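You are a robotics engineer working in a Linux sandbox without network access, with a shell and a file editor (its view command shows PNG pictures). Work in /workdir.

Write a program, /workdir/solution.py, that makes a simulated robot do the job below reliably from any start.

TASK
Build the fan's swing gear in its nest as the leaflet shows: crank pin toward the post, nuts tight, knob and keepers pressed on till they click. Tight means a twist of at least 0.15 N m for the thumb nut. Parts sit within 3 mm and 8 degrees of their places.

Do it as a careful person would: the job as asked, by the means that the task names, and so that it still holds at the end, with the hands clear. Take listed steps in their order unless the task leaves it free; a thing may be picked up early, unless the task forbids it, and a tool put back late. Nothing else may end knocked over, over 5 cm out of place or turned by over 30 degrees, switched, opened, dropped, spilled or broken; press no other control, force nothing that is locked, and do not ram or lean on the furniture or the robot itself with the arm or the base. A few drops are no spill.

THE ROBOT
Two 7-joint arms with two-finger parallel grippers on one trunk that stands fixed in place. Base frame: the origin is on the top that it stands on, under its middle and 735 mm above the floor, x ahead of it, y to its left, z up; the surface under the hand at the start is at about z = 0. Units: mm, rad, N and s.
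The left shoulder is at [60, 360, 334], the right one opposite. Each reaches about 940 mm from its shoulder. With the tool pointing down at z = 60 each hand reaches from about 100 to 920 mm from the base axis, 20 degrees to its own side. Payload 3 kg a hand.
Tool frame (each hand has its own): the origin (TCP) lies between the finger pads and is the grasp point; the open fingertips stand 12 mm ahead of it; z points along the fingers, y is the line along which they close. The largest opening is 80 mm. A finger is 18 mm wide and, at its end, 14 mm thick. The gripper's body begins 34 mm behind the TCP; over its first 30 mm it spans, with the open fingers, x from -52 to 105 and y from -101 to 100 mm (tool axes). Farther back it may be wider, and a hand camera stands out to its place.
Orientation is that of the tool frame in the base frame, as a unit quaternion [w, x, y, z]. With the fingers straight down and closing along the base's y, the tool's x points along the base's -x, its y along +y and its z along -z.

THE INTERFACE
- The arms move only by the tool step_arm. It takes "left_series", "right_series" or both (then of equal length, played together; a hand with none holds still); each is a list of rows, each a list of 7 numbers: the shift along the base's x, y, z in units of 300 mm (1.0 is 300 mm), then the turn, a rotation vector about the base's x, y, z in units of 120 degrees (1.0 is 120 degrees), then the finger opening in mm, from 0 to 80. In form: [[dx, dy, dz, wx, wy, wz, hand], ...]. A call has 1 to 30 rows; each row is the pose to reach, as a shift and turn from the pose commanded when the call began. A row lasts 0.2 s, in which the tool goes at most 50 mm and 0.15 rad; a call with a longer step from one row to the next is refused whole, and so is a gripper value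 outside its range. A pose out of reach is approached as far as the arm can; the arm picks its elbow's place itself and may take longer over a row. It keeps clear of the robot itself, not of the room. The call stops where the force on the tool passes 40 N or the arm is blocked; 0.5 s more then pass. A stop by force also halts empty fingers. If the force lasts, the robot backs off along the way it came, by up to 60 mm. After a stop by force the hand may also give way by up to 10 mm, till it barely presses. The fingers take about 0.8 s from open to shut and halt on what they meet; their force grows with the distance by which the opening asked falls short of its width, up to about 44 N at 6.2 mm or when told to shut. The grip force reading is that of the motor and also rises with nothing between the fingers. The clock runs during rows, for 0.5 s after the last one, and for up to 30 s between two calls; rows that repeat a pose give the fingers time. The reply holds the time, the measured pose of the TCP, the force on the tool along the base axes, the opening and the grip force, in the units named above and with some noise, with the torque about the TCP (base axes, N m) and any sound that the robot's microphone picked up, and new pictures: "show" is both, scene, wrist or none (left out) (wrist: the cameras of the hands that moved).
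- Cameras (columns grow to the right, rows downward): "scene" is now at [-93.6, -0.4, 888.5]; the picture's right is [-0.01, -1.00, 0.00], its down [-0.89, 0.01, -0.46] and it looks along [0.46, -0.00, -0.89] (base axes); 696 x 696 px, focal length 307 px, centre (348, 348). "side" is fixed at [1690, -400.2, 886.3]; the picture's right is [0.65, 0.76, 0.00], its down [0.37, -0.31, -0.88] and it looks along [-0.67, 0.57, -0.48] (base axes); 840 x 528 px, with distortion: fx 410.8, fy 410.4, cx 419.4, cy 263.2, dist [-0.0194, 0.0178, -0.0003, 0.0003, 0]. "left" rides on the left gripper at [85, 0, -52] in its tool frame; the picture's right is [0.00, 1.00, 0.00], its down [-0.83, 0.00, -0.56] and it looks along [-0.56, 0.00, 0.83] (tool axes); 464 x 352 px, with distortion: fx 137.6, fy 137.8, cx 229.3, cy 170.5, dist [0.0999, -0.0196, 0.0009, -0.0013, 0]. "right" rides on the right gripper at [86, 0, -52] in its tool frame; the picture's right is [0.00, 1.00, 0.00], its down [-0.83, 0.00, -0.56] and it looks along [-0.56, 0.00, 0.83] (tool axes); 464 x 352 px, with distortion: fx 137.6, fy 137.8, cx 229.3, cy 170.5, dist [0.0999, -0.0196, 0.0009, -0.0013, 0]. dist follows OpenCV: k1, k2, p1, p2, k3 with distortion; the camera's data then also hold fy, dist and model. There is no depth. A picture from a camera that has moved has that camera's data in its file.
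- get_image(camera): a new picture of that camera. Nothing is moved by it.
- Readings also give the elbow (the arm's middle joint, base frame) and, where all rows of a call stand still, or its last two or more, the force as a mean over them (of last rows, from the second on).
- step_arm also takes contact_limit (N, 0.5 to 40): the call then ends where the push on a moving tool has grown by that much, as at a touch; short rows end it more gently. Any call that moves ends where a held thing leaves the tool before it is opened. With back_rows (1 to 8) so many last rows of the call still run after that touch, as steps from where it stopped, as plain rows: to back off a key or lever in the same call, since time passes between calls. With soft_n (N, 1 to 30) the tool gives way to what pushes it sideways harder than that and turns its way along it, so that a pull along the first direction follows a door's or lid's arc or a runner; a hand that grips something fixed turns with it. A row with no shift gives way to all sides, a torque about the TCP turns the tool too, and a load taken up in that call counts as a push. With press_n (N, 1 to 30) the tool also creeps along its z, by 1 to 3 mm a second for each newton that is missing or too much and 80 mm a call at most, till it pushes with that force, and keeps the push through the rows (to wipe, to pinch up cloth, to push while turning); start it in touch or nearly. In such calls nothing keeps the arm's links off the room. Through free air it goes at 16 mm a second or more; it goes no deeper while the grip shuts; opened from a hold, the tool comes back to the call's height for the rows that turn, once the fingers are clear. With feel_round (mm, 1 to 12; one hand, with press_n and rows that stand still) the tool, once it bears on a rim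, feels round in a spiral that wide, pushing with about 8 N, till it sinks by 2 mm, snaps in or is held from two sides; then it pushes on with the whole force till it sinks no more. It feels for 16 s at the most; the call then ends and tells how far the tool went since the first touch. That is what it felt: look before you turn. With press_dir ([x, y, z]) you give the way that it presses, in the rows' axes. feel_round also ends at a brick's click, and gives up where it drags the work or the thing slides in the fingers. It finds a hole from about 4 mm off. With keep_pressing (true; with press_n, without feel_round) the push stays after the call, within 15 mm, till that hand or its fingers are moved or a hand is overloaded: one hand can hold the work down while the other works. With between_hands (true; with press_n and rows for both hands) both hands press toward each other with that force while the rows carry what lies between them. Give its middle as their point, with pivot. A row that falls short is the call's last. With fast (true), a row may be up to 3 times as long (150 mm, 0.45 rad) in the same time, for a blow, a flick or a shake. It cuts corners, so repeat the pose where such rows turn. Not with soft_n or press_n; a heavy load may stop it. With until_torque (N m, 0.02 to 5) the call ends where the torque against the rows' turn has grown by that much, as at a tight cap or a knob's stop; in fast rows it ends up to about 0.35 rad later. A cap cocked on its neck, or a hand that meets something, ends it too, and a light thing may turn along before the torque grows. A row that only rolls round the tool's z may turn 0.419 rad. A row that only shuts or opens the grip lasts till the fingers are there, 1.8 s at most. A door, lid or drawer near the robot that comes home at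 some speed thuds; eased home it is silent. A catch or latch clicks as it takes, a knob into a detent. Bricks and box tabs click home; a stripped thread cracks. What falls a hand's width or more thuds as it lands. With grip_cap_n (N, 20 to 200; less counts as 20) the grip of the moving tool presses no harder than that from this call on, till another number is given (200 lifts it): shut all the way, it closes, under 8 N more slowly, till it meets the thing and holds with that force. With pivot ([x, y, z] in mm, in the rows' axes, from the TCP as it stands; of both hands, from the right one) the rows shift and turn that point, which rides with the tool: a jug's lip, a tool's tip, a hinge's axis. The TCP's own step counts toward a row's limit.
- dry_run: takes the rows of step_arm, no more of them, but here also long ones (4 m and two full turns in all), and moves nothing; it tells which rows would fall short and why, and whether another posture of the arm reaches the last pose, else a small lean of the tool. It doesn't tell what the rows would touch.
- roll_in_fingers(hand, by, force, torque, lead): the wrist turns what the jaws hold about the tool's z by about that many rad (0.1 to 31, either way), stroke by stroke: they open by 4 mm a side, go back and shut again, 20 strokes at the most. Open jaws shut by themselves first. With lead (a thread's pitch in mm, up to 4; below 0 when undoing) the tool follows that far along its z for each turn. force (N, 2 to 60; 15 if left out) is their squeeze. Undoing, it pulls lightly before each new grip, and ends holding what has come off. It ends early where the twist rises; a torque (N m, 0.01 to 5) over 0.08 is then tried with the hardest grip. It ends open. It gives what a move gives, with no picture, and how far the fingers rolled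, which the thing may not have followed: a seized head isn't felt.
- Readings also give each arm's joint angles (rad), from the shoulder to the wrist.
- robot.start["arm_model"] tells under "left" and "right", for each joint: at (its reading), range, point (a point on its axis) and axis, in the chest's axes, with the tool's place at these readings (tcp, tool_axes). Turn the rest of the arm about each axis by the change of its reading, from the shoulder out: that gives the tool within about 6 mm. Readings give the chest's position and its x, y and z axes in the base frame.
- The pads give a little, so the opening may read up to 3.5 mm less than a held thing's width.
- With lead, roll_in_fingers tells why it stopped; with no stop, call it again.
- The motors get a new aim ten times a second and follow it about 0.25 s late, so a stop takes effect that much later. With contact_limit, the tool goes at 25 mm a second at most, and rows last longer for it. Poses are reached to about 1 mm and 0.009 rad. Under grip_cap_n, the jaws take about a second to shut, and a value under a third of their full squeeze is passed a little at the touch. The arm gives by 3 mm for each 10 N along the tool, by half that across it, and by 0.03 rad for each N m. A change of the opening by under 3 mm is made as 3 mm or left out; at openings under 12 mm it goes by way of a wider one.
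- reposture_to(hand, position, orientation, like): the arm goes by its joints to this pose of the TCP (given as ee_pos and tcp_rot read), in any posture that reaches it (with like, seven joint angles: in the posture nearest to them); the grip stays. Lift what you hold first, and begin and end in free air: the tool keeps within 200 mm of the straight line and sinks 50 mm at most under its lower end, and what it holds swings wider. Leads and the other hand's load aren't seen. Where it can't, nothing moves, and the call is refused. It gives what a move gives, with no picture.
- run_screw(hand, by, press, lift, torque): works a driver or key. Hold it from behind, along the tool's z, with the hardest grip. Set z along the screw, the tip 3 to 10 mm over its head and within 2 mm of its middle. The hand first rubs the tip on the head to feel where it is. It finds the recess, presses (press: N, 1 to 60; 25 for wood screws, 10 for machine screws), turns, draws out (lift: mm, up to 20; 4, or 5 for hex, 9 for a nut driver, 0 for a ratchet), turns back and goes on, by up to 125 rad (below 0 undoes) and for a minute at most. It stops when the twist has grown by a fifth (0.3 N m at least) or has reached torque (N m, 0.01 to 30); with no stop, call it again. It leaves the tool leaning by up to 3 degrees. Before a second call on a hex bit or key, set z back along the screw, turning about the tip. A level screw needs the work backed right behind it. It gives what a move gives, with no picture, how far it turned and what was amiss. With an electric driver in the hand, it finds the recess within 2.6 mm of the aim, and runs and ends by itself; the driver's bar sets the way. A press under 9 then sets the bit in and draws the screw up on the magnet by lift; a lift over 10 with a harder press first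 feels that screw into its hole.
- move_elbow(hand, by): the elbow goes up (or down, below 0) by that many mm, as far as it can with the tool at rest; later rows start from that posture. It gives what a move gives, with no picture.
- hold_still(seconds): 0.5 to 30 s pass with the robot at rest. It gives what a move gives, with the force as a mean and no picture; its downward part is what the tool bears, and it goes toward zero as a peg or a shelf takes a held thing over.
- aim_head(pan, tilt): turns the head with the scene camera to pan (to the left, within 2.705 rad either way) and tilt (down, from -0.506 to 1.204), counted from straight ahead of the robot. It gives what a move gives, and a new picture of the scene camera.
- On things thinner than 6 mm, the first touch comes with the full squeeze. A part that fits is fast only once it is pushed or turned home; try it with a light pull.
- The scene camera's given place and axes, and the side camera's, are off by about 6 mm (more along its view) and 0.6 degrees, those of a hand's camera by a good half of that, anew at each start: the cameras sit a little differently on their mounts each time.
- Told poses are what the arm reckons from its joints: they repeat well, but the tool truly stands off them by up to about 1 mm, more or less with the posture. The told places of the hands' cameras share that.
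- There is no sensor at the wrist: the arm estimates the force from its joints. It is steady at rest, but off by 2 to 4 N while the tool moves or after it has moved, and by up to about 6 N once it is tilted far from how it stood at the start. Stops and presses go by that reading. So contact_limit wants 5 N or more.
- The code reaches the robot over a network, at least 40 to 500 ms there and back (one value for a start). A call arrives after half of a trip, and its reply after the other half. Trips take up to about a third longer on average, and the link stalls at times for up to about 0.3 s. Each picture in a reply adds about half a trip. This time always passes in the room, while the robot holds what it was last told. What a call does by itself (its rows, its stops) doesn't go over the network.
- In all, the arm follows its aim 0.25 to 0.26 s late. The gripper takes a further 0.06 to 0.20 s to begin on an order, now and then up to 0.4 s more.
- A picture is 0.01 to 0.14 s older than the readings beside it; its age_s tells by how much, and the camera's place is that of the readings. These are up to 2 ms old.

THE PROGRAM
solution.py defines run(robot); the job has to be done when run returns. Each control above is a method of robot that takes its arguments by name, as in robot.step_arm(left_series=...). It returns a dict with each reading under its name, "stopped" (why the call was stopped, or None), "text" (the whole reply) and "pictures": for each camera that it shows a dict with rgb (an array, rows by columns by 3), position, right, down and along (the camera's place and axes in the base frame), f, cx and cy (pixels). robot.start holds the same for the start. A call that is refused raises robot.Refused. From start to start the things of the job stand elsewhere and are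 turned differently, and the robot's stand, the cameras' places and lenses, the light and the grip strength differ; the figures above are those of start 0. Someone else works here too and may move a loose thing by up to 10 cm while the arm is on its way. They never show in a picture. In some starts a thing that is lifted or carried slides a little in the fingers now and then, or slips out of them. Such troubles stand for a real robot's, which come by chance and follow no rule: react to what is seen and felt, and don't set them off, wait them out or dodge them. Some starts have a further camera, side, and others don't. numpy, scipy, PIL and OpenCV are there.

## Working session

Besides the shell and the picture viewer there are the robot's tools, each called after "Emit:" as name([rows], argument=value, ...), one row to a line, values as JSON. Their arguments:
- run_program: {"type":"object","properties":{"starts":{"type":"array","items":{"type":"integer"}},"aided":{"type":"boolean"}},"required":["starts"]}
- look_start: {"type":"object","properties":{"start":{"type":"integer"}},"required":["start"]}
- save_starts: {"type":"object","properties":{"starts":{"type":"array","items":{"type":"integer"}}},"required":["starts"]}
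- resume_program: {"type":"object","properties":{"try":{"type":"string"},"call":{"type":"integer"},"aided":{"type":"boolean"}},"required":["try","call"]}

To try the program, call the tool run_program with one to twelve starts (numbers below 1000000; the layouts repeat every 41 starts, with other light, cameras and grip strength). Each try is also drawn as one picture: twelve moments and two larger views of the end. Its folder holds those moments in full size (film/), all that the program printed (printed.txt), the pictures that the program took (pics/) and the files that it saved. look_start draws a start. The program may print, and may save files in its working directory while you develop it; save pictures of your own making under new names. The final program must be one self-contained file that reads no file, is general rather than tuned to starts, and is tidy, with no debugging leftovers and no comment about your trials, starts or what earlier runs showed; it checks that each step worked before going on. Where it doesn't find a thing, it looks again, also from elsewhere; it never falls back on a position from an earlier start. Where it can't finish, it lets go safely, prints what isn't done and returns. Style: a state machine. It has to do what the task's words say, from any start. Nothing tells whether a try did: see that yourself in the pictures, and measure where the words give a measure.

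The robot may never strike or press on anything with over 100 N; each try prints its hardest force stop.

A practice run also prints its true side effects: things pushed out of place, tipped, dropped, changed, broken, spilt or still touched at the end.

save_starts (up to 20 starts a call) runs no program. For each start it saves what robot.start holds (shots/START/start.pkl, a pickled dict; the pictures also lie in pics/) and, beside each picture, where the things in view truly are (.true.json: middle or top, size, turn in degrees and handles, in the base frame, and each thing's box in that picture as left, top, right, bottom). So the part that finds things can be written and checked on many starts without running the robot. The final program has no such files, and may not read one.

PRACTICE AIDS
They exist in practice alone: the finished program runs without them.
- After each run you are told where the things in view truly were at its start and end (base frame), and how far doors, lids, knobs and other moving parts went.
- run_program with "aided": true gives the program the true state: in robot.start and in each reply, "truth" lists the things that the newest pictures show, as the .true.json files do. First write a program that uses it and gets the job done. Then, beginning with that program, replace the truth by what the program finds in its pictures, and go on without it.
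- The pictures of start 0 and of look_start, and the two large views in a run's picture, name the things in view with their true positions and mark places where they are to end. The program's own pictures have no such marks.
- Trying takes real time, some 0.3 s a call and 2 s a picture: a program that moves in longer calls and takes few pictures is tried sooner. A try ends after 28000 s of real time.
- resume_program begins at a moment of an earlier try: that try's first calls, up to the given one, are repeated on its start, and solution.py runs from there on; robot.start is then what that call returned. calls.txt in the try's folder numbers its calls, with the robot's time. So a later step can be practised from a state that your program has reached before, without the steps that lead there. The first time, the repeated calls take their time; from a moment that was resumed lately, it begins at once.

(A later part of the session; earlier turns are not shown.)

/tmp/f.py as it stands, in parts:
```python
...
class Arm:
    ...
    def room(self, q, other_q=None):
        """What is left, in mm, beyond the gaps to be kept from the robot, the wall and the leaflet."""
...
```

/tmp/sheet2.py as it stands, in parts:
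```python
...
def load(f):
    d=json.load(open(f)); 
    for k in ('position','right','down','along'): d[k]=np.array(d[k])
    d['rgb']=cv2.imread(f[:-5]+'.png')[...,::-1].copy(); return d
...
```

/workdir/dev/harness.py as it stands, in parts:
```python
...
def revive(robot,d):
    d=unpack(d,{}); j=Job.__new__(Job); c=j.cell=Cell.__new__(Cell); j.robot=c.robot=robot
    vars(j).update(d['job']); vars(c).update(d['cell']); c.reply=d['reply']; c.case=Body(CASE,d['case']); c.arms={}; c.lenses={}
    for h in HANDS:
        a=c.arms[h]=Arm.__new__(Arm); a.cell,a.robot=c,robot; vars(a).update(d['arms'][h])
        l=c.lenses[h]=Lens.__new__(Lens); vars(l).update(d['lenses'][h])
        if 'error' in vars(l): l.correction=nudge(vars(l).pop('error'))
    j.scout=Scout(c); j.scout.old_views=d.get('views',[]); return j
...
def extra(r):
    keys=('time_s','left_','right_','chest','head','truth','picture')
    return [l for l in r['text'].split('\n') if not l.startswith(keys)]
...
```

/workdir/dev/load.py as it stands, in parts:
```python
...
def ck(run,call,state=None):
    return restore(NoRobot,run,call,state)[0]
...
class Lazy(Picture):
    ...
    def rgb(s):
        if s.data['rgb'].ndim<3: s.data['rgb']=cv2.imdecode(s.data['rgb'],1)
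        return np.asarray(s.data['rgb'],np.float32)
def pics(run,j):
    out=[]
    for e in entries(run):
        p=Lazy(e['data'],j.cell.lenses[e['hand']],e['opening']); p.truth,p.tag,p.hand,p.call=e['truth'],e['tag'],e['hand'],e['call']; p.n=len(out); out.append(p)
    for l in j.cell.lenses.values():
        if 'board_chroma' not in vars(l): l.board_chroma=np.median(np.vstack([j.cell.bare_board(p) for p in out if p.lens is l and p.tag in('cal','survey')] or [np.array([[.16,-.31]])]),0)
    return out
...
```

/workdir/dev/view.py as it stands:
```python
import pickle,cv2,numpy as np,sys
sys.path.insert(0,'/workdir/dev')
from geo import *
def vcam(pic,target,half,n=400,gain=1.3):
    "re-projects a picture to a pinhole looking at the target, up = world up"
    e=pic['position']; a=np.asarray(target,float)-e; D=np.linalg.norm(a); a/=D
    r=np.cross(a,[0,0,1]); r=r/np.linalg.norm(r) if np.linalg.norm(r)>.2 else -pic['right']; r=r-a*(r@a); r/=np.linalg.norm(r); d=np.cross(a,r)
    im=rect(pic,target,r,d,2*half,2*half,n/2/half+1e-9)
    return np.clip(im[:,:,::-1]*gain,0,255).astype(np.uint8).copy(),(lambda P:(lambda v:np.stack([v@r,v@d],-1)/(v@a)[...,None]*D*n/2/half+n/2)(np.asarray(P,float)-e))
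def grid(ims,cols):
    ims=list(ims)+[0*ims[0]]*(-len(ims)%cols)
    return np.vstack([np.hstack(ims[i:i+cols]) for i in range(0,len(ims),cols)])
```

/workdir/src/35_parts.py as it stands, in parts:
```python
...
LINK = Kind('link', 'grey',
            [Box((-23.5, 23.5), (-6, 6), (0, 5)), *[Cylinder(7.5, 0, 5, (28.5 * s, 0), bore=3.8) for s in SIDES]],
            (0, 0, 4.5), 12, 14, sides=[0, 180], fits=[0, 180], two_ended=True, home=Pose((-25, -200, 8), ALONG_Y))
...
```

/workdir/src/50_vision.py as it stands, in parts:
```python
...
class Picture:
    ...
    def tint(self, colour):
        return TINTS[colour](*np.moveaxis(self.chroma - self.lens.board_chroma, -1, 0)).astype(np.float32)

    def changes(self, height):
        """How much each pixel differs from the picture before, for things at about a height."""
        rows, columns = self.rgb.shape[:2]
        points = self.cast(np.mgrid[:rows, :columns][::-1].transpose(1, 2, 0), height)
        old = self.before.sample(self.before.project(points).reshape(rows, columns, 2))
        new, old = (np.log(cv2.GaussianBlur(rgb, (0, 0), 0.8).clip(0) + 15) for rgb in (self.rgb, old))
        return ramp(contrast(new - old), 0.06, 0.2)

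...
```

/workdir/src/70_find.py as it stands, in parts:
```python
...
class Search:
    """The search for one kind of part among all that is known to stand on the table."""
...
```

```bash
cd /workdir && cat dev/run_case.py dev/harness.py dev/load.py; cat /tmp/l2.py /tmp/l3.py; ls runs | tail -25
```

```text
def run(robot):
    rng=np.random.default_rng(int(abs(robot.start['left_ee_pos'][0]*10)+abs(robot.start['right_ee_pos'][1]*1000)))
    first=rng.choice([0,0,2,4,6,7,7,10])
    DROP={i for i,(k,_) in enumerate(STEPS) if i>=first and rng.random()<({'grey':0.9}.get(k.colour,0.3))}
    plain=Job.carry
    def carry(s):
        if s.step in DROP and s.plan.to_seat:
            DROP.discard(s.step); c=s.cell; c.travel(s.plan.hand,s.plan.place_posture); a=s.arm
            tool=s.plan.goal@s.held.inv(); h=rng.uniform(0,2*np.pi)
            if rng.random()<0.8:
                way=unit(c.board((0,-10,0))-s.seat.p+rng.normal(0,25,3))*(1,1,0)
                a.go(a.aim.shifted(unit(way)*rng.uniform(8,35)),slack=50,hold=1)
            else: a.go(tool.raised(s.kind.entry+12).shifted(2.5*vec(np.cos(h),np.sin(h),0)),slack=50,hold=1)
            dev('  DROP',s.kind.name,(a.tool@s.held).p-s.seat.p); a.set_opening(min(s.plan.grip.width+14,80)); a.rise(); a.set_opening(0); a.opening=0
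            raise Trouble('dropped on purpose')
        return plain(s)
    Job.carry=carry
    global DEV_SETBACKS; DEV_SETBACKS=5
    def start():
        j=Job(Counted(robot)); print('DROPS',DROP); return j,j.find_case,lambda j,n: not DROP and n=='next_step'
    practise(start)


import pickle,time,re,copy,io
np.set_printoptions(precision=2,suppress=True,linewidth=200)
DEV_SETBACKS=12;LOG=[];TRACE=[];CK={};TRUTH={};CALLS=[0]
KINDS={k.name:k for k,_ in STEPS}
TN={'gear case lid':'lid','swing link':'link','link keeper':'keeper'}
class Counted:
    def __init__(s,r): s.r=r; s.start=r.start; s.Refused=r.Refused
    def __getattr__(s,n):
        f=getattr(s.r,n)
        def g(**k):
            try: r=f(**k)
            except s.Refused as e: TRACE.append((CALLS[0],n,k,'refused '+str(e))); raise
            CALLS[0]+=1; TRACE.append((CALLS[0],n,k,{a:b for a,b in r.items() if a!='pictures'}))
            snd=[l for l in r.get('text','').split('\n') if re.search('heard|slid|slip|left the|crack',l)]
            if snd: print('   SOUND',CALLS[0],snd)
            return r
        return g
def photo(s,hand):
    r=s.robot.get_image(camera=hand); d=r['pictures'][hand]
    p=Picture(d,s.lenses[hand],s.arms[hand].width); p.n=len(LOG); p.truth=r.get('truth')
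    e=dict(hand=hand,data={**d,'rgb':cv2.imencode('.png',np.asarray(d['rgb']))[1]},opening=p.opening,truth=p.truth,tag=getattr(s,'tag',''),t=s.reply['time_s'],call=CALLS[0])
    with open('log.pkl','ab') as f: pickle.dump(e,f)
    LOG.append(0); return p
Cell.photo=photo
def pack(o):
    if isinstance(o,Pose): return ('#P',o.p,o.R)
    if isinstance(o,Part): return ('#Part',o.kind.name,pack(o.pose),{k:pack(v) for k,v in vars(o).items() if k not in('kind','pose','shape','colour')},id(o))
    if isinstance(o,Plan): return ('#Plan',{k:pack(v) for k,v in o._asdict().items()})
    if isinstance(o,Grip): return ('#G',pack(o.pose),o.width)
    if isinstance(o,Kind): return ('#K',o.name)
    if isinstance(o,Picture): return ('#None',)
    if isinstance(o,(list,tuple)): return type(o)(pack(x) for x in o)
    if isinstance(o,dict): return {k:pack(v) for k,v in o.items()}
    return o
def unpack(o,memo):
    if isinstance(o,tuple) and o and isinstance(o[0],str) and o[0][0]=='#':
        if o[0]=='#None': return None
        if o[0]=='#P': return Pose(o[1],o[2])
        if o[0]=='#K': return KINDS[o[1]]
        if o[0]=='#Part':
            if o[4] not in memo:
                memo[o[4]]=Part(KINDS[o[1]],unpack(o[2],memo)); vars(memo[o[4]]).update(unpack(o[3],memo))
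            return memo[o[4]]
        if o[0]=='#G': return Grip(unpack(o[1],memo),o[2],0)
        d=unpack(o[1],memo)
        if 'grasp' in d: d['grip']=Grip(d.pop('grasp'),d['part'].kind.width,0)
        d.setdefault('opening',d['grip'].wide); d.setdefault('risk',0)
        return Plan(**d)
    if isinstance(o,(list,tuple)): return type(o)(unpack(x,memo) for x in o)
    if isinstance(o,dict): return {k:unpack(v,memo) for k,v in o.items()}
    return o
def snapshot(j):
    c=j.cell
    return copy.deepcopy(pack(dict(job={k:v for k,v in vars(j).items() if k not in('robot','cell','scout') and not callable(v) or isinstance(v,Pose)},
        cell={k:v for k,v in vars(c).items() if k not in('robot','reply','arms','lenses','case')},case=c.case.pose,views=[(p.n,p.view) for p in j.scout.case_pictures],reply={k:v for k,v in c.reply.items() if k!='pictures'},
        arms={h:{k:v for k,v in vars(a).items() if k not in('cell','robot')} for h,a in c.arms.items()},lenses={h:vars(l) for h,l in c.lenses.items()})))
def revive(robot,d):
    d=unpack(d,{}); j=Job.__new__(Job); c=j.cell=Cell.__new__(Cell); j.robot=c.robot=robot
    vars(j).update(d['job']); vars(c).update(d['cell']); c.reply=d['reply']; c.case=Body(CASE,d['case']); c.arms={}; c.lenses={}
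    for h in HANDS:
        a=c.arms[h]=Arm.__new__(Arm); a.cell,a.robot=c,robot; vars(a).update(d['arms'][h])
        l=c.lenses[h]=Lens.__new__(Lens); vars(l).update(d['lenses'][h])
        if 'error' in vars(l): l.correction=nudge(vars(l).pop('error'))
    j.scout=Scout(c); j.scout.old_views=d.get('views',[]); return j
def restore(robot,run,call,state=None):
    ck=pickle.load(open(f'/workdir/runs/{run}/ck.pkl','rb')); CK.update({k:v for k,v in ck.items() if k[0]<=call})
    key=[k for k in ck if k[0]==call and state in(None,k[2])][0]; CALLS[0]=call
    j=revive(Counted(robot),ck[key])
    if j.scout.old_views:
        f=open(f'/workdir/runs/{run}/log.pkl','rb'); E=[]
        while f.peek(1): E.append(pickle.load(f))
        for n,view in j.scout.old_views:
            e=E[n]; p=Picture({**e['data'],'rgb':cv2.imdecode(e['data']['rgb'],1)},j.cell.lenses[e['hand']],e['opening']); p.n,p.view=n,view; j.scout.case_pictures.append(p)
    return j,getattr(j,key[2])
def dump(j):
    pickle.dump(CK,open('ck.pkl','wb')); pickle.dump(TRACE,open('trace.pkl','wb'))
def drive(j,state,until=None):
    try:
        while state:
            n=state.__name__; j.cell.tag=f'{j.step} {n}'; CK[CALLS[0],j.step,n]=snapshot(j)
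            print(f'[{CALLS[0]}] t={j.cell.reply["time_s"]:.0f} cpu={time.process_time():.0f} pic={len(LOG)} step {j.step} {STEPS[j.step][0].name if j.step<len(STEPS) else ""}: {n}')
            if until and until(j,n): break
            try: state=state()
            except (Trouble,j.robot.Refused) as t:
                print('  TROUBLE',j.step,t); j.setbacks+=1; state=j.recover
            if state and j.setbacks>DEV_SETBACKS: print('  TROUBLE gave up'); state=j.give_up()
    finally: dump(j)
def extra(r):
    keys=('time_s','left_','right_','chest','head','truth','picture')
    return [l for l in r['text'].split('\n') if not l.startswith(keys)]
def true(p,kind): return [(np.array(t['centre']),t.get('yaw'),t.get('tilt')) for t in (p.truth or []) if TN.get(t['name'],t['name'])==kind.name]
def dt(t): return f'{t.p} yaw {np.degrees(tool_yaw(t)):.0f} lean {np.degrees(np.arcsin(t.R[2,0])):.0f}'
def dev(*a): print(*[re.sub(r'np\.float\d\d|array','',str(x)) for x in a],flush=True)
def practise(start):
    import sys,traceback
    out=sys.stdout; sys.stdout=open('dev.txt','w'); j,state,*until=start()
    try: drive(j,state,*until)
    except Exception: traceback.print_exc(file=sys.stdout); traceback.print_exc(limit=-2,file=out)
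    finally: sys.stdout.close(); sys.stdout=out
    print('step',j.step,'t',round(j.cell.reply['time_s']),'cpu',round(time.process_time()),'MB',__import__('resource').getrusage(0).ru_maxrss//1024,[l[10:60] for l in open('dev.txt').read().split('\n') if 'TROUBLE' in l or 'in its seat' in l][:8])
import glob,pickle,sys,time
for f in sorted(glob.glob('/workdir/src/*.py')): exec(compile(open(f).read(),f,'exec'))
sys.path.insert(0,'/workdir/dev')
import view as V
np.set_printoptions(precision=2,suppress=True,linewidth=200)
def q2R(q): return Rotation.from_quat([q[1],q[2],q[3],q[0]]).as_matrix()
def overlay(p,B,half,n=400,centre=None,gain=1.1,dots=True):
    p.rgb; c=p.camera; d={**p.data,'position':c.p,'right':c.R[:,0],'down':c.R[:,1],'along':c.R[:,2]}
    Bs=B if isinstance(B,list) else [B]
    im,f=V.vcam(d,Bs[0].centre if centre is None else centre,half,n,gain)
    for b in Bs if dots else ():
        for u in f(b.pose(p.visible_edges(b,[o for o in Bs if o is not b])[0])): cv2.circle(im,tuple(np.clip((u*16),-1e6,1e6).astype(int).tolist()),10,(255,0,255),-1,cv2.LINE_AA,4)
    return im[:n,:n]
exec(open('/workdir/dev/harness.py').read())
class NoRobot:
    start=None; Refused=Exception
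def ck(run,call,state=None):
    return restore(NoRobot,run,call,state)[0]
def entries(run):
    f=open(f'/workdir/runs/{run}/log.pkl','rb')
    while f.peek(1):
        e=pickle.load(f)
        if isinstance(e,list): yield from e
        else: yield e
class Lazy(Picture):
    def __init__(s,data,lens,opening):
        s.data,s.lens,s.opening=data,lens,opening; s.told=camera_pose(data); s.tool=s.told@lens.on_tool.inv()
    @cached_property
    def rgb(s):
        if s.data['rgb'].ndim<3: s.data['rgb']=cv2.imdecode(s.data['rgb'],1)
        return np.asarray(s.data['rgb'],np.float32)
def pics(run,j):
    out=[]
    for e in entries(run):
        p=Lazy(e['data'],j.cell.lenses[e['hand']],e['opening']); p.truth,p.tag,p.hand,p.call=e['truth'],e['tag'],e['hand'],e['call']; p.n=len(out); out.append(p)
    for l in j.cell.lenses.values():
        if 'board_chroma' not in vars(l): l.board_chroma=np.median(np.vstack([j.cell.bare_board(p) for p in out if p.lens is l and p.tag in('cal','survey')] or [np.array([[.16,-.31]])]),0)
    return out
def dt(t): return f'{t.p} yaw {np.degrees(tool_yaw(t)):.0f} lean {np.degrees(np.arcsin(t.R[2,0])):.0f}'
def last(run):
    c=pickle.load(open(f'/workdir/runs/{run}/ck.pkl','rb')); k=max(c); return revive(NoRobot,c[k])
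exec(open('/workdir/dev/load.py').read())
j=ck('041_start423',338,'survey'); P=pics('041_start423',j)
S=Search(j.cell,LID)
for ns in ((111,112),(111,112,113),(84,112)):
    Q=[P[n] for n in ns]
    t=time.time(); print(S.meeting_point(Q[-2:],vec(360,50,40)))
    for pt in (vec(360,50,60),):
        f=S.best_fit(Q,pt); print(ns,Part(LID,f.pose).centre,f.pose.axis,np.degrees(f.pose.yaw),np.round([f.score,f.contrast,f.support],2),time.time()-t)
exec(open('/workdir/dev/load.py').read())
j=ck('041_start423',338,'survey'); P=pics('041_start423',j)
print([(p.n,p.tag) for p in P[76:83]])
a,b=P[84],P[114]; a.before=b; t=time.time(); d=a.changes(45); print(d.dtype,d.shape,time.time()-t); print(Search(j.cell,LID).tint(a).dtype)
cv2.imwrite('/tmp/o.png',np.hstack([a.rgb[...,::-1],np.dstack([d*255]*3)]))
040_start415
040_start416
040_start417
040_start418
040_start448
041_start419
041_start420
041_start421
041_start422
041_start423
041_start424
041_start425
041_start426
041_start427
041_start437
042_start451
042_start452
042_start453
042_start454
042_start455
042_start456
042_start457
042_start458
042_start459
042_start464
```

```bash
cd /workdir && for s in 451 452 453 454 455 456 457 458 459 464; do echo == $s; grep -E 'DROP|on case|TROUBLE|not in its seat' runs/042_start$s/dev.txt | cut -c1-230 | head -40; done
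```

```text
== 451
DROPS {9, 10, 11, 7}
  DROP lid [ 2.36 -8.88 61.13]
  TROUBLE 7 dropped on purpose
  on case lid [353.75  80.82  65.97] 0.26 [(83, 77), (84, 78)] [(([361.,  48.,  65.]), -90.0, 14)]
  fit on case lid [344.57  81.47  67.21] [-0.35 -0.62  0.7 ] 158 [0.21 0.34 0.1 ]
Step 8: the lid is not in its seat
  on case lid [353.75  80.82  65.97] 0.26 [(114, 77), (115, 78)] [(([361.,  48.,  65.]), -90.0, 14)]
  fit on case lid [365.12  64.54  82.81] [0. 0. 1.] -74 [0.23 0.32 0.13]
Step 8: the lid is not in its seat
  on case lid [356.94  77.63  65.97] 0.27 [(148, 77), (149, 78)] [(([361.,  48.,  65.]), -90.0, 14)]
  fit on case lid [365.79  67.17  76.84] [-0.08 -0.27  0.96] -61 [0.26 0.31 0.23]
  on case thumb nut [366.02  89.64  16.97] 0.0 [(150, 77), (151, 78)] [(([ 259., -103.,   19.]), -156.0, 0), (([ 140., -249.,    7.]), 85.0, 0)]
  on case thumb nut [367.49  91.11  23.97] 0.0 [(152, 77), (153, 78)] [(([ 259., -103.,   19.]), -156.0, 0), (([ 140., -249.,    7.]), 85.0, 0)]
  on case keeper [308.52 -71.68  16.97] 0.0 [(154, 77), (155, 78)] [(([ 477., -273.,   18.]), -108.0, 0), (([ 331., -378.,    6.]), -165.0, 0)]
  on case keeper [308.52 -71.68  16.97] 0.0 [(156, 77), (157, 78)] [(([ 477., -273.,   18.]), -108.0, 0), (([ 331., -378.,    6.]), -165.0, 0)]
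  on case pull knob [378.9   85.51  16.97] 0.25 [(158, 77), (159, 78)] [(([ 204., -385.,    9.]), 158.0, 0)]
  fit on case pull knob [379.36  89.33  24.76] [0.94 0.33 0.  ] 19 [0.44 0.21 0.15]
  TROUBLE gave up
== 452
DROPS {0, 2, 3, 4, 6, 9, 10, 11}
  DROP worm shaft [ 1.08 -2.15 22.85]
  TROUBLE 0 dropped on purpose
  on case worm shaft [319.4    5.14  31.35] 0.29 [(48, 6), (49, 7), (50, 8)] [(([354.,   1.,  33.]), -90.0, 50)]
  fit on case worm shaft [355.06   4.76  34.86] [1.   0.09 0.03] -165 [1.04 0.37 0.65]
  DROP clutch spindle [  9.57 -15.63  85.32]
  TROUBLE 2 dropped on purpose
  on case clutch spindle [372.55  -3.77  24.35] 0.3 [(103, 91), (104, 92)] [(([383.,  -6.,  39.]), -28.0, 66)]
  fit on case clutch spindle [384.13  -6.93  41.02] [0.28 0.9  0.33] 72 [0.79 0.4  0.6 ]
  DROP idler gear [ -7.31 -23.56  75.13]
  TROUBLE 3 dropped on purpose
  on case link [358.02  -1.86  24.35] 0.17 [(140, 114), (141, 115)] [(([ 440., -150.,   36.]), -30.0, 0)]
  fit on case link [363.89   4.03  38.14] [-0.01 -0.43  0.9 ] 0 [0.36 0.14 0.49]
  TROUBLE 3 the lid is not where it was
  on case link [373.35 -68.47  17.35] 0.19 [(178, 114), (179, 115)] [(([ 440., -150.,   36.]), -30.0, 0)]
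  fit on case link [364.83 -81.51  27.64] [-0.01 -0.03  1.  ] 82 [0.03 0.07 0.36]
  on case link [355.82   0.34  31.35] 0.21 [(212, 114), (213, 115)] [(([ 404., -173.,   36.]), 28.0, 0)]
  fit on case link [354.97   5.78  33.44] [-0.   -0.43  0.9 ] 0 [0.33 0.22 0.6 ]
  TROUBLE gave up
== 453
DROPS {10, 11}
  DROP link [ 2.32 22.94 35.8 ]
  TROUBLE 10 dropped on purpose
  on case link [362.13  80.73  66.43] 0.08 [(115, 107), (116, 108)] [(([373.,   0.,  63.]), -98.0, 174)]
  TROUBLE 10 the right arm did not get through: out of reach
  on case link [373.22  36.15  73.43] 0.06 [(139, 107), (140, 108)] [(([373.,   0.,  63.]), -98.0, 174)]
Step 11: the link is not in its seat
  on case link [390.85  44.96  52.43] 0.06 [(174, 107), (175, 108)] [(([373.,   0.,  63.]), -98.0, 174)]
Step 11: the link is not in its seat
  TROUBLE gave up
== 454
DROPS {10, 11, 12}
  DROP link [ 1.28 10.41 37.34]
  TROUBLE 10 dropped on purpose
  DROP pull knob [ -5.11 -10.7   30.41]
  TROUBLE 11 dropped on purpose
  on case pull knob [341.44  42.96  65.95] 0.26 [(127, 122), (128, 123)] [(([343.,  44.,  70.]), 161.0, 90)]
  fit on case pull knob [343.19  45.05  69.7 ] [-0.29 -0.96 -0.  ] -107 [0.86 0.37 0.6 ]
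Step 12: the pull knob is not in its seat
  on case pull knob [348.66  37.18  65.95] 0.27 [(160, 122), (161, 123)] [(([343.,  44.,  70.]), 161.0, 90)]
  fit on case pull knob [343.25  44.99  69.77] [-0.3  -0.95 -0.  ] -107 [0.8  0.36 0.55]
Step 12: the pull knob is not in its seat
  on case keeper [308.59 -71.56  16.95] 0.0 [(192, 122), (193, 123)] [(([ 415., -362.,   18.]), -178.0, 0), (([ 423., -331.,   18.]), 97.0, 0)]
  on case keeper [308.59 -71.56  16.95] 0.0 [(194, 122), (195, 123)] [(([ 415., -362.,   18.]), -178.0, 0), (([ 423., -331.,   18.]), 97.0, 0)]
  on case pull knob [345.77  42.96  58.95] 0.26 [(196, 122), (197, 123)] [(([343.,  44.,  70.]), 161.0, 90)]
  fit on case pull knob [343.35  45.    69.83] [-0.31 -0.95 -0.  ] -108 [0.77 0.37 0.54]
  TROUBLE gave up
== 455
DROPS {0, 2, 4, 6, 7, 10, 11, 12}
  DROP worm shaft [ -4.67 -40.72  77.08]
  TROUBLE 0 dropped on purpose
  on case worm shaft [293.45 159.48  31.01] 0.23 [(60, 6), (61, 7), (62, 8)] [(([304., 144.,  38.]), 143.0, 87)]
  fit on case worm shaft [300.49 140.9   44.22] [ 0.49 -0.87 -0.  ] 30 [0.54 0.26 0.48]
  TROUBLE 0 the left arm did not get through: out of reach
  on case worm shaft [291.04 154.68  31.01] 0.23 [(85, 6), (86, 7), (87, 8)] [(([304., 144.,  38.]), 143.0, 87)]
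  fit on case worm shaft [298.02 148.09  41.35] [ 0.43 -0.89  0.13] 114 [0.52 0.21 0.46]
Step 1: the worm shaft is not in its seat
  on case worm shaft [291.04 135.47  38.01] 0.26 [(131, 6), (132, 7), (133, 8)] [(([304., 144.,  38.]), 143.0, 87)]
  fit on case worm shaft [303.22 141.28  41.33] [ 0.58 -0.8  -0.14] -54 [0.57 0.22 0.54]
== 456
DROPS {9, 10, 13, 7}
  DROP lid [28.42 12.43 61.67]
  TROUBLE 7 dropped on purpose
  on case lid [376.06  59.66  31.  ] 0.23 [(82, 74), (83, 75)] [(([399.,  68.,  47.]), -78.0, 31)]
  fit on case lid [386.34  67.03  55.23] [-0.   -0.22 -0.97] 88 [0.32 0.42 0.13]
Step 8: the lid is not in its seat
  on case lid [376.06  59.66  31.  ] 0.23 [(117, 74), (118, 75)] [(([399.,  68.,  47.]), -78.0, 31)]
  fit on case lid [385.86  52.79  59.48] [-0.03 -0.01 -1.  ] -60 [0.36 0.43 0.17]
Step 8: the lid is not in its seat
  on case lid [376.06  59.66  31.  ] 0.24 [(156, 74), (157, 75)] [(([399.,  68.,  47.]), -78.0, 31)]
  fit on case lid [390.04  80.81  43.24] [-0.11 -0.31 -0.95] 102 [0.32 0.42 0.1 ]
  on case thumb nut [351.28  58.2   80.  ] 0.0 [(158, 74), (159, 75)] [(([153., -77.,   7.]), -1.0, 0), (([ 279., -277.,   19.]), -15.0, 0)]
  on case keeper [335.79 101.82  38.  ] 0.0 [(160, 74), (161, 75)] [(([ 404., -368.,   18.]), -141.0, 0), (([ 376., -291.,   18.]), 149.0, 0)]
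  on case keeper [356.44  99.24  59.  ] 0.0 [(162, 74), (163, 75)] [(([ 404., -368.,   18.]), -141.0, 0), (([ 376., -291.,   18.]), 149.0, 0)]
  on case pull knob [371.67  59.3   31.  ] 0.27 [(164, 74), (165, 75)] [(([ 164., -237.,    9.]), -10.0, 0)]
  fit on case pull knob [375.79  61.56  30.07] [0. 0. 1.] 0 [0.1  0.17 0.19]
  TROUBLE gave up
== 457
DROPS {2, 4, 5, 6, 7, 10, 11, 13}
  TROUBLE 0 the right arm was stopped: stopped (right hand): the arm was blocked (forearm on something outside); the commanded pose is now the measured one
  DROP clutch spindle [ 2.33  0.26 20.79]
  TROUBLE 2 dropped on purpose
  on case clutch spindle [310.33 129.46  23.81] 0.35 [(60, 54), (61, 55)] [(([310., 132.,  47.]), 166.0, 0)]
  fit on case clutch spindle [311.02 131.74  41.31] [0. 0. 1.] 0 [0.4  0.09 0.57]
  DROP crank gear [ 14.14 -23.91  85.01]
  TROUBLE 4 dropped on purpose
  on case crank gear [303.72  79.48  30.81] 0.41 [(107, 101), (108, 102)] [(([310.,  74.,  49.]), 157.0, 40)]
  fit on case crank gear [307.52  78.9   45.16] [-0.46  0.09 -0.88] 153 [0.31 0.34 0.31]
Step 5: the crank gear is not in its seat
  on case crank gear [303.72  79.48  30.81] 0.42 [(138, 101), (139, 102)] [(([310.,  74.,  49.]), 157.0, 40)]
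  fit on case crank gear [310.11  73.88  49.47] [ 0.45 -0.48  0.75] 154 [0.68 0.38 0.64]
Step 5: the crank gear is not in its seat
  on case lid [306.84  83.62  16.81] 0.27 [(183, 101), (184, 102)] []
  fit on case lid [292.57  83.57  60.47] [-0.36 -0.62  0.69] -24 [0.06 0.14 0.22]
  on case crank gear [303.72  81.58  30.81] 0.42 [(185, 101), (186, 102)] [(([310.,  74.,  49.]), 157.0, 40)]
  fit on case crank gear [320.15  79.44  52.54] [-0.01  0.02 -1.  ] -114 [0.23 0.28 0.27]
  on case thumb nut [308.56 107.67  37.81] 0.02 [(187, 101), (188, 102)] [(([ 155., -148.,   19.]), 107.0, 0), (([  -3., -190.,    7.]), -35.0, 0)]
  on case keeper [258.11 -21.63  16.81] 0.0 [(189, 101), (190, 102)] [(([ 317., -217.,   18.]), 115.0, 0), (([ 345., -253.,   18.]), -113.0, 0)]
  on case keeper [258.11 -21.63  16.81] 0.0 [(191, 101), (192, 102)] [(([ 317., -217.,   18.]), 115.0, 0), (([ 345., -253.,   18.]), -113.0, 0)]
  on case pull knob [314.36  78.44  65.81] 0.28 [(193, 101), (194, 102)] [(([ 180., -247.,   21.]), 59.0, 0)]
  fit on case pull knob [306.56  87.33  54.65] [-0.32 -0.9  -0.29] -108 [0.31 0.3  0.39]
  TROUBLE 4 no way for the right arm
  TROUBLE gave up
== 458
DROPS {4, 6, 7, 10, 11}
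  DROP crank gear [-0.72 14.9  85.07]
  TROUBLE 4 dropped on purpose
  on case crank gear [359.97  29.43  37.67] 0.38 [(64, 58), (65, 59)] [(([369.,  25.,  49.]), -97.0, 40)]
  fit on case crank gear [367.96  25.6   49.97] [ 0.5  -0.42  0.76] -96 [0.79 0.4  0.6 ]
Step 5: the crank gear is not in its seat
  on case crank gear [357.87  29.43  37.67] 0.39 [(96, 58), (97, 59)] [(([369.,  25.,  49.]), -97.0, 40)]
  fit on case crank gear [366.97  31.59  48.18] [-0.09  0.93  0.34] 23 [0.36 0.4  0.23]
Step 5: the crank gear is not in its seat
  on case crank gear [359.97  29.43  37.67] 0.39 [(136, 58), (137, 59)] [(([369.,  25.,  49.]), -97.0, 40)]
  fit on case crank gear [367.84  25.52  49.43] [ 0.49 -0.43  0.75] -97 [0.82 0.43 0.57]
  on case thumb nut [359.97  56.15  37.67] 0.02 [(138, 58), (139, 59)] [(([ 214., -189.,   19.]), -153.0, 0), (([ 276., -361.,   19.]), -111.0, 0)]
  on case thumb nut [359.97  54.68  44.67] 0.01 [(140, 58), (141, 59)] [(([ 214., -189.,   19.]), -153.0, 0), (([ 276., -361.,   19.]), -111.0, 0)]
  on case keeper [308.37 -71.68  16.67] 0.0 [(142, 58), (143, 59)] [(([ 420., -307.,   18.]), -4.0, 0), (([ 343., -363.,   18.]), -103.0, 0)]
  on case keeper [308.37 -71.68  16.67] 0.0 [(144, 58), (145, 59)] [(([ 420., -307.,   18.]), -4.0, 0), (([ 343., -363.,   18.]), -103.0, 0)]
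  on case pull knob [362.86  38.51  58.67] 0.32 [(146, 58), (147, 59)] [(([ 176., -283.,    9.]), -154.0, 0)]
  fit on case pull knob [368.51  40.28  56.93] [-0.71 -0.11  0.7 ] -174 [0.44 0.36 0.27]
  on case clutch spring [357.48  -7.45  16.67] 0.17 [(148, 58), (149, 59)] [(([ 299., -317.,   17.]), 13.0, 0)]
  fit on case clutch spring [364.69  -5.99  20.43] [-1.   -0.02  0.  ] 91 [0.33 0.09 0.12]
  TROUBLE gave up
== 459
DROPS {4, 6, 8, 9, 10, 11}
  DROP crank gear [  0.94 -12.17  84.71]
  TROUBLE 4 dropped on purpose
  on case crank gear [362.14  22.58  51.78] 0.39 [(66, 60), (67, 61)] [(([365.,  23.,  49.]), -83.0, 40)]
  fit on case crank gear [364.77  21.49  49.25] [0.02 0.65 0.76] -82 [1.1  0.62 0.78]
  DROP clutch spring [ -2.83 -13.41  54.32]
  TROUBLE 6 dropped on purpose
  on case clutch spring [342.36  83.03  37.78] 0.24 [(88, 83), (89, 84)] [(([340.,  81.,  29.]), 81.0, 180)]
  fit on case clutch spring [341.85  87.14  41.07] [-0.77  0.19  0.61] 160 [0.62 0.32 0.51]
Step 7: the clutch spring is not in its seat
  on case clutch spring [342.36  84.29  37.78] 0.23 [(121, 83), (122, 84)] [(([340.,  81.,  29.]), 81.0, 180)]
  fit on case clutch spring [339.78  83.25  36.65] [ 0.28 -0.72  0.63] -49 [0.5  0.41 0.46]
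Step 7: the clutch spring is not in its seat
  on case lid [356.8   96.22  37.78] 0.06 [(152, 83), (153, 84)] [(([ 430., -175.,   23.]), -90.0, 0)]
  on case thumb nut [361.51  55.61  44.78] 0.01 [(154, 83), (155, 84)] [(([ 221., -176.,   19.]), -11.0, 0), (([ 209., -355.,   19.]), -19.0, 0)]
  on case thumb nut [355.62  43.83  16.78] 0.01 [(156, 83), (157, 84)] [(([ 221., -176.,   19.]), -11.0, 0), (([ 209., -355.,   19.]), -19.0, 0)]
  on case keeper [332.89 109.73  23.78] 0.0 [(158, 83), (159, 84)] []
  on case keeper [381.93 104.57  30.78] 0.0 [(160, 83), (161, 84)] []
  on case pull knob [336.89  79.19  30.78] 0.13 [(162, 83), (163, 84)] [(([ 251., -337.,   21.]), 135.0, 0)]
  fit on case pull knob [341.18  85.06  32.93] [0.14 0.99 0.  ] 82 [0.29 0.21 0.54]
  on case clutch spring [341.1   83.03  37.78] 0.22 [(164, 83), (165, 84)] [(([340.,  81.,  29.]), 81.0, 180)]
  fit on case clutch spring [340.32  83.41  36.31] [ 0.17 -0.77  0.62] 98 [0.47 0.35 0.46]
  TROUBLE gave up
== 464
DROPS {4, 6, 7, 8, 11, 12}
  DROP crank gear [-2.45  1.19 26.82]
  TROUBLE 4 dropped on purpose
  on case crank gear [364.45  31.49  51.87] 0.33 [(64, 58), (65, 59)] [(([364.,  34.,  53.]), -81.0, 26)]
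  fit on case crank gear [364.05  33.82  52.9 ] [0.18 0.41 0.89] -86 [0.73 0.41 0.53]
Step 5: the crank gear is not in its seat
  on case crank gear [362.34  31.49  51.87] 0.34 [(97, 58), (98, 59)] [(([364.,  34.,  53.]), -81.0, 26)]
  fit on case crank gear [363.89  33.74  52.84] [0.19 0.42 0.89] -84 [0.77 0.43 0.61]
  TROUBLE 4 the right arm did not get through: out of reach
  on case crank gear [362.34  31.49  51.87] 0.32 [(107, 58), (108, 59)] [(([364.,  34.,  53.]), -81.0, 26)]
  fit on case crank gear [364.32  33.79  52.72] [0.16 0.43 0.89] -129 [0.6  0.36 0.47]
Step 5: the crank gear is not in its seat
  TROUBLE gave up
```

```bash
cd /workdir && cat > /tmp/m1.py <<'EOF'
exec(open('/workdir/dev/load.py').read())
run='042_start453'
c=pickle.load(open(f'/workdir/runs/{run}/ck.pkl','rb'))
print([k for k in c if k[1]==10])
k=[k for k in c if k[1]==10 and k[2]=='survey'][-3]
j=revive(NoRobot,c[k]); P=pics(run,j)
rows=[]
for a,b in ((115,107),(116,108)):
    A,B=P[a],P[b]; A.before=B; d=A.changes(60)
    t=Search(j.cell,LINK).tint(A)
    rows.append(np.hstack([B.rgb[...,::-1],A.rgb[...,::-1],np.dstack([d*255]*3),np.dstack([np.nan_to_num(t)*255]*3)]))
cv2.imwrite('/tmp/o.png',np.vstack(rows))
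EOF
python3 /tmp/m1.py
```

```text
[(463, 10, 'true_crank'), (478, 10, 'choose'), (478, 10, 'approach'), (483, 10, 'grip'), (486, 10, 'carry'), (491, 10, 'recover'), (493, 10, 'survey'), (578, 10, 'recover'), (579, 10, 'survey'), (695, 10, 'verify'), (702, 10, 'survey'), (816, 10, 'verify')][ WARN:0@0.806] global loadsave.cpp:1063 imwrite_ Unsupported depth image for selected encoder is fallbacked to CV_8U.
```

View /tmp/o.png

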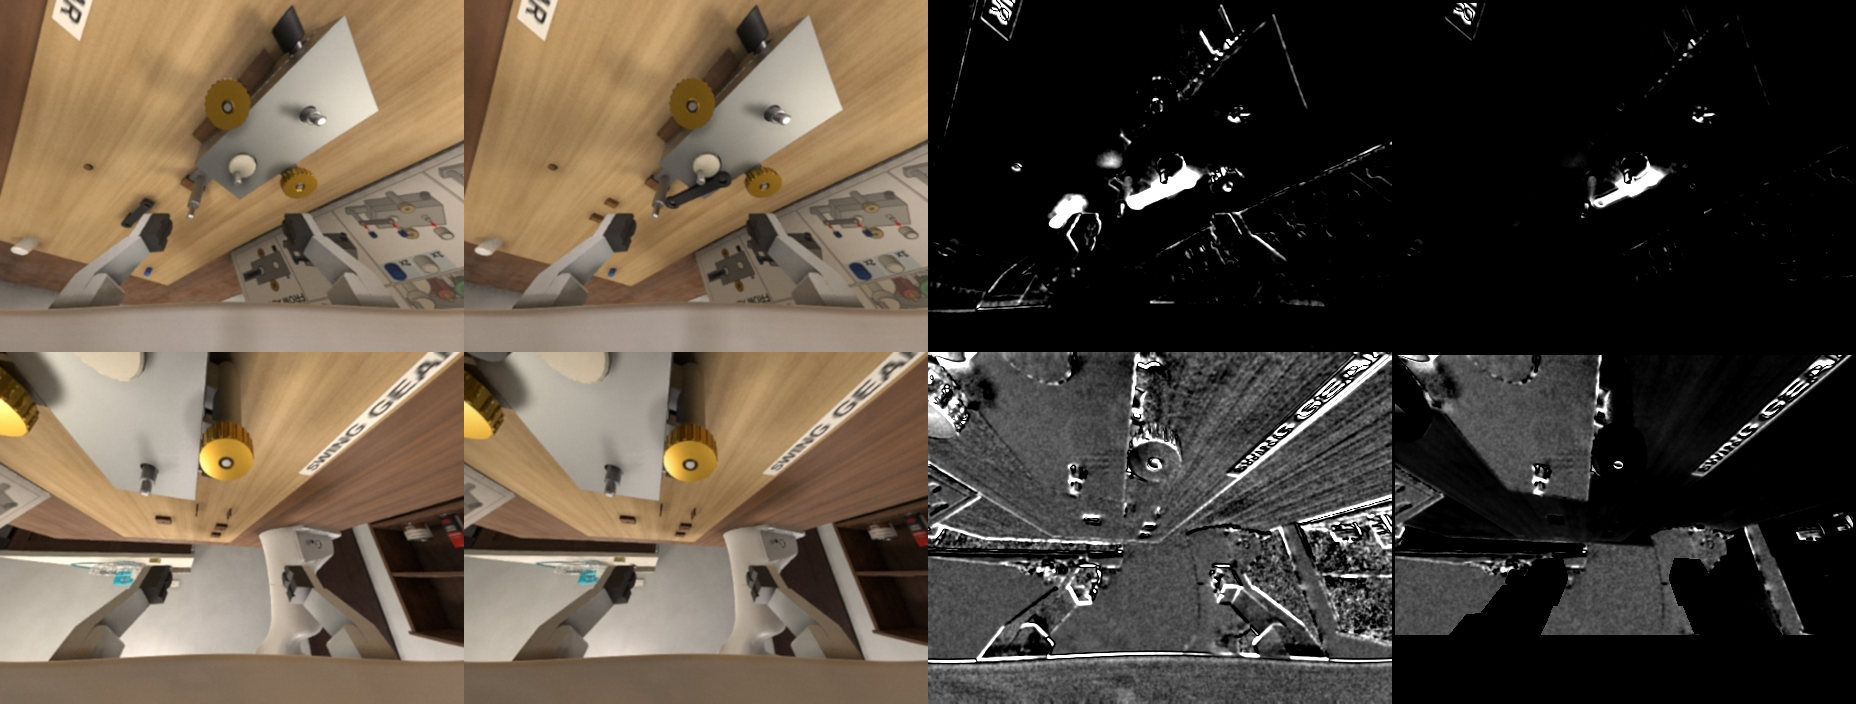

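```bash
cd /workdir && grep -n -B12 -A6 'forearm on' runs/042_start457/dev.txt | cut -c1-220; grep -l 'was blocked' runs/0[34]*/dev.txt runs/0[34]*/printed.txt 2>/dev/null; cat dev/audit.py
```

```text
15-  inspect idler gear [277.92 365.16  16.81] 0.57
16-  inspect idler gear [277.92 365.16  16.81] 0.58
17-  fit idler gear [276.94 364.36  22.58] [0. 0. 1.] 0 [1.69 0.9  0.67] [(([277., 364.,  23.]), 25.0, 0)]
18-  sighting worm gear [411.87 129.24  16.81] 0.64
19-  inspect worm gear [411.87 129.24  16.81] 0.57
20-  inspect worm gear [411.87 129.24  16.81] 0.57
21-  fit worm gear [412.07 129.05  19.86] [0. 0. 1.] -125 [1.75 0.86 0.78] [(([412., 129.,  20.]), 179.0, 0)]
22-  sighting thumb nut [ 155.02 -151.28   16.81] 0.65
23-  inspect thumb nut [ 159.44 -148.34    4.81] 0.63
24-  inspect thumb nut [ 157.97 -149.81   16.81] 0.58
25-  fit thumb nut [ 155.37 -148.14   18.93] [0. 0. 1.] 0 [1.5  0.91 0.87] [(([ 155., -148.,   19.]), 107.0, 0), (([  -3., -190.,    7.]), -35.0, 0)]
26-  sighting thumb nut [   3.02 -179.28   16.81] 0.57
27:  TROUBLE 0 the right arm was stopped: stopped (right hand): the arm was blocked (forearm on something outside); the commanded pose is now the measured one
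28-[83] t=192 cpu=30 pic=25 step 0 worm shaft: recover
29-[84] t=194 cpu=30 pic=25 step 0 worm shaft: survey
30-  sighting thumb nut [   5.94 -177.79   16.81] 0.54
31-  inspect thumb nut [  -2.9  -189.57    4.81] 0.52
32-  inspect thumb nut [  -2.9  -189.57    4.81] 0.61
33-  fit thumb nut [  -3.38 -189.74    6.49] [0. 0. 1.] 0 [1.76 0.87 0.88] [(([ 155., -148.,   19.]), 107.0, 0), (([  -3., -190.,    7.]), -35.0, 0)]
runs/042_start457/dev.txt
import sys,glob,re
for f in sorted(glob.glob(f'/workdir/runs/{sys.argv[1]}_*/dev.txt')):
    L=open(f).read().split('\n'); drops=[]; last=None; st=[]
    for l in L:
        if l.startswith('    drop'): last=float(l.split()[1])
        elif l.startswith('[') and last is not None: drops.append(last); last=None
        m=re.match(r'\[(\d+)\].*step (\d+) .*: (rake|set_down|recover|press_on_top)$',l)
        if m: st.append(f'{m[3]}{m[2]}@{m[1]}')
    snd=[re.sub(r".*heard: ",'',l).strip("']") for l in L if 'SOUND' in l and 'heard' in l]
    print(f.split('/')[-2],'twist',drops,'heard',snd,' '.join(st))
```

```bash
cd /workdir && cat > /tmp/m2.py <<'EOF'
exec(open('/workdir/dev/load.py').read())
run='042_start457'
T=pickle.load(open(f'/workdir/runs/{run}/trace.pkl','rb'))
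for t in T:
    if 78<=t[0]<=92:
        k=t[2]; r=t[3]
        if isinstance(r,str): print(t[0],t[1],k,r); continue
        print(t[0],t[1],{a:(np.round(b,2) if a!='hand' and a!='camera' and 'series' not in a else (b if isinstance(b,str) else len(b))) for a,b in k.items()})
        if 'right_ee_pos' in r: print('     ->',r['right_ee_pos'],r['right_joint angles'],r['right_elbow'],r['right_ft_force'],r['stopped'],extra(r))
j=ck(run,83,'recover'); a=j.cell.arms['right']
print(j.cell.board.p, a.room(a.q))
EOF
python3 /tmp/m2.py; cat runs/042_start457/printed.txt | head; ls runs/042_start457; ls runs/042_start457/film
```

```text
78 step_arm {'right_series': 4}
     -> [159.6, -183.6, 77.9] [1.426, -0.031, -0.241, 2.941, -0.302, 0.833, -3.255] [90.0, -293.1, 652.0] [0.7, 0.4, 1.5] None ["right joints allow a turn about the tool's z of: [5.236, -0.349]"]
79 get_image {'camera': 'right'}
80 step_arm {'right_series': 2}
     -> [159.7, -182.9, 115.1] [1.417, -0.197, -0.229, 2.95, -0.3, 0.986, -3.267] [81.0, -346.2, 660.0] [0.8, 0.9, -1.5] None ["right joints allow a turn about the tool's z of: [5.411, -0.349]"]
81 reposture_to {'hand': 'right', 'position': array([348.58, -85.32, 520.88]), 'orientation': array([ 0.03, -0.65,  0.76,  0.02]), 'like': array([ 0.57, -0.54,  0.12,  2.12,  0.11,  1.49, -0.74])}
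     -> [349.1, -85.2, 521.5] [0.59, -0.532, 0.11, 2.121, 0.099, 1.489, -0.73] [-20.0, -402.1, 648.1] [-0.5, 0.0, -0.7] None []
82 reposture_to {'hand': 'right', 'position': array([ 485.29, -461.73,  873.44]), 'orientation': array([-0.02,  0.7 , -0.5 ,  0.51]), 'like': array([ 0.11, -0.5 , -0.09,  1.56, -0.61,  1.16, -1.93])}
     -> [485.1, -462.6, 873.8] [0.106, -0.496, -0.094, 1.555, -0.606, 1.164, -1.929] [-17.1, -376.0, 650.8] [1.9, 2.4, 1.6] None []
83 reposture_to {'hand': 'right', 'position': array([-276.83, -184.17,  913.97]), 'orientation': array([-0.43,  0.85, -0.25, -0.18]), 'like': array([ 0.12, -0.98, -0.02,  0.96,  1.61,  2.19, -0.85])}
     -> [-274.1, -181.8, 914.6] [0.826, -0.833, 0.548, 1.012, 0.595, 1.752, -0.665] [-98.0, -468.0, 599.1] [-0.7, -1.1, 1.7] stopped (right hand): the arm was blocked (forearm on something outside); the commanded pose is now the measured one ['the right forearm leant on something, up to 30 N', 'stops so far: 1', 'stopped (right hand): the arm was blocked (forearm on something outside); the commanded pose is now the measured one']
84 step_arm {'right_series': 1}
     -> [-274.2, -181.8, 914.6] [0.826, -0.833, 0.548, 1.012, 0.595, 1.752, -0.665] [-98.0, -468.0, 599.1] [-0.8, -1.0, 1.6] None ["right joints allow a turn about the tool's z of: [2.793, -3.316]", 'the right forearm leant on something, up to 8 N', 'stops so far: 1']
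85 reposture_to {'hand': 'right', 'position': array([389.54, 139.  , 634.13]), 'orientation': array([ 0.13, -0.48,  0.85,  0.17]), 'like': array([ 0.75, -0.03,  0.17,  1.45,  0.22,  1.35, -0.12])}
     -> [389.2, 139.0, 633.9] [0.689, -0.03, 0.229, 1.449, 0.216, 1.354, -0.12] [103.0, -301.0, 651.8] [0.0, -0.3, 2.5] None ['the right forearm leant on something, up to 9 N', 'stops so far: 1']
86 reposture_to {'hand': 'right', 'position': array([368.87, 411.31, 125.69]), 'orientation': array([ 0.11, -0.5 ,  0.86,  0.06]), 'like': array([ 1.17,  1.08,  0.04,  0.97, -0.09,  0.85,  0.19])}
     -> [369.4, 410.9, 125.9] [1.159, 1.079, 0.065, 0.976, -0.12, 0.848, 0.202] [182.0, -67.0, 411.2] [-0.5, 0.0, 0.5] None ['stops so far: 1']
87 get_image {'camera': 'right'}
88 reposture_to {'hand': 'right', 'position': array([395.68, 214.76, 117.14]), 'orientation': array([ 0.  , -0.38,  0.92,  0.  ]), 'like': array([ 1.02,  0.62,  0.03,  1.75, -0.02,  0.77,  0.27])}
     -> [396.0, 214.4, 116.9] [0.993, 0.623, 0.052, 1.752, -0.037, 0.766, 0.276] [193.0, -146.9, 543.0] [-0.3, 0.1, -0.3] None ['stops so far: 1']
89 get_image {'camera': 'right'}
90 reposture_to {'hand': 'right', 'position': array([389.57, -77.64, 117.14]), 'orientation': array([ 0.  , -0.38,  0.92,  0.  ]), 'like': array([ 0.53,  0.1 ,  0.17,  2.62, -0.04,  0.42, -0.05])}
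     -> [389.6, -78.1, 117.6] [0.586, 0.098, 0.117, 2.62, -0.026, 0.424, -0.059] [148.0, -289.9, 640.9] [0.6, 0.9, 0.3] None ['stops so far: 1']
91 get_image {'camera': 'right'}
92 reposture_to {'hand': 'right', 'position': array([ 381.84, -277.15,  116.08]), 'orientation': array([-0.06, -0.26,  0.96, -0.02]), 'like': array([ 0.25, -0.11,  0.01,  2.86, -0.06,  0.5 , -0.21])}
     -> [382.3, -276.0, 116.0] [0.346, -0.105, -0.093, 2.859, -0.082, 0.508, -0.197] [109.0, -351.1, 656.9] [0.1, 1.2, 0.1] None ['stops so far: 1']
[310.08 100.    11.81] [-33.62]
step 4 t 1721 cpu 221 MB 385 ['0 the right arm was stopped: stopped (right hand):', '2 dropped on purpose', '4 dropped on purpose', 'e crank gear is not in its seat', 'e crank gear is not in its seat', '4 no way for the right arm', 'gave up']
calls.txt
ck.pkl
dev.txt
film
film.png
log.pkl
pics
printed.txt
solution.py
trace.pkl
00_0s.png
01_52s.png
02_106s.png
03_152s.png
04_247s.png
05_389s.png
06_606s.png
07_795s.png
08_987s.png
09_1162s.png
10_1432s.png
11_1721s.png
```

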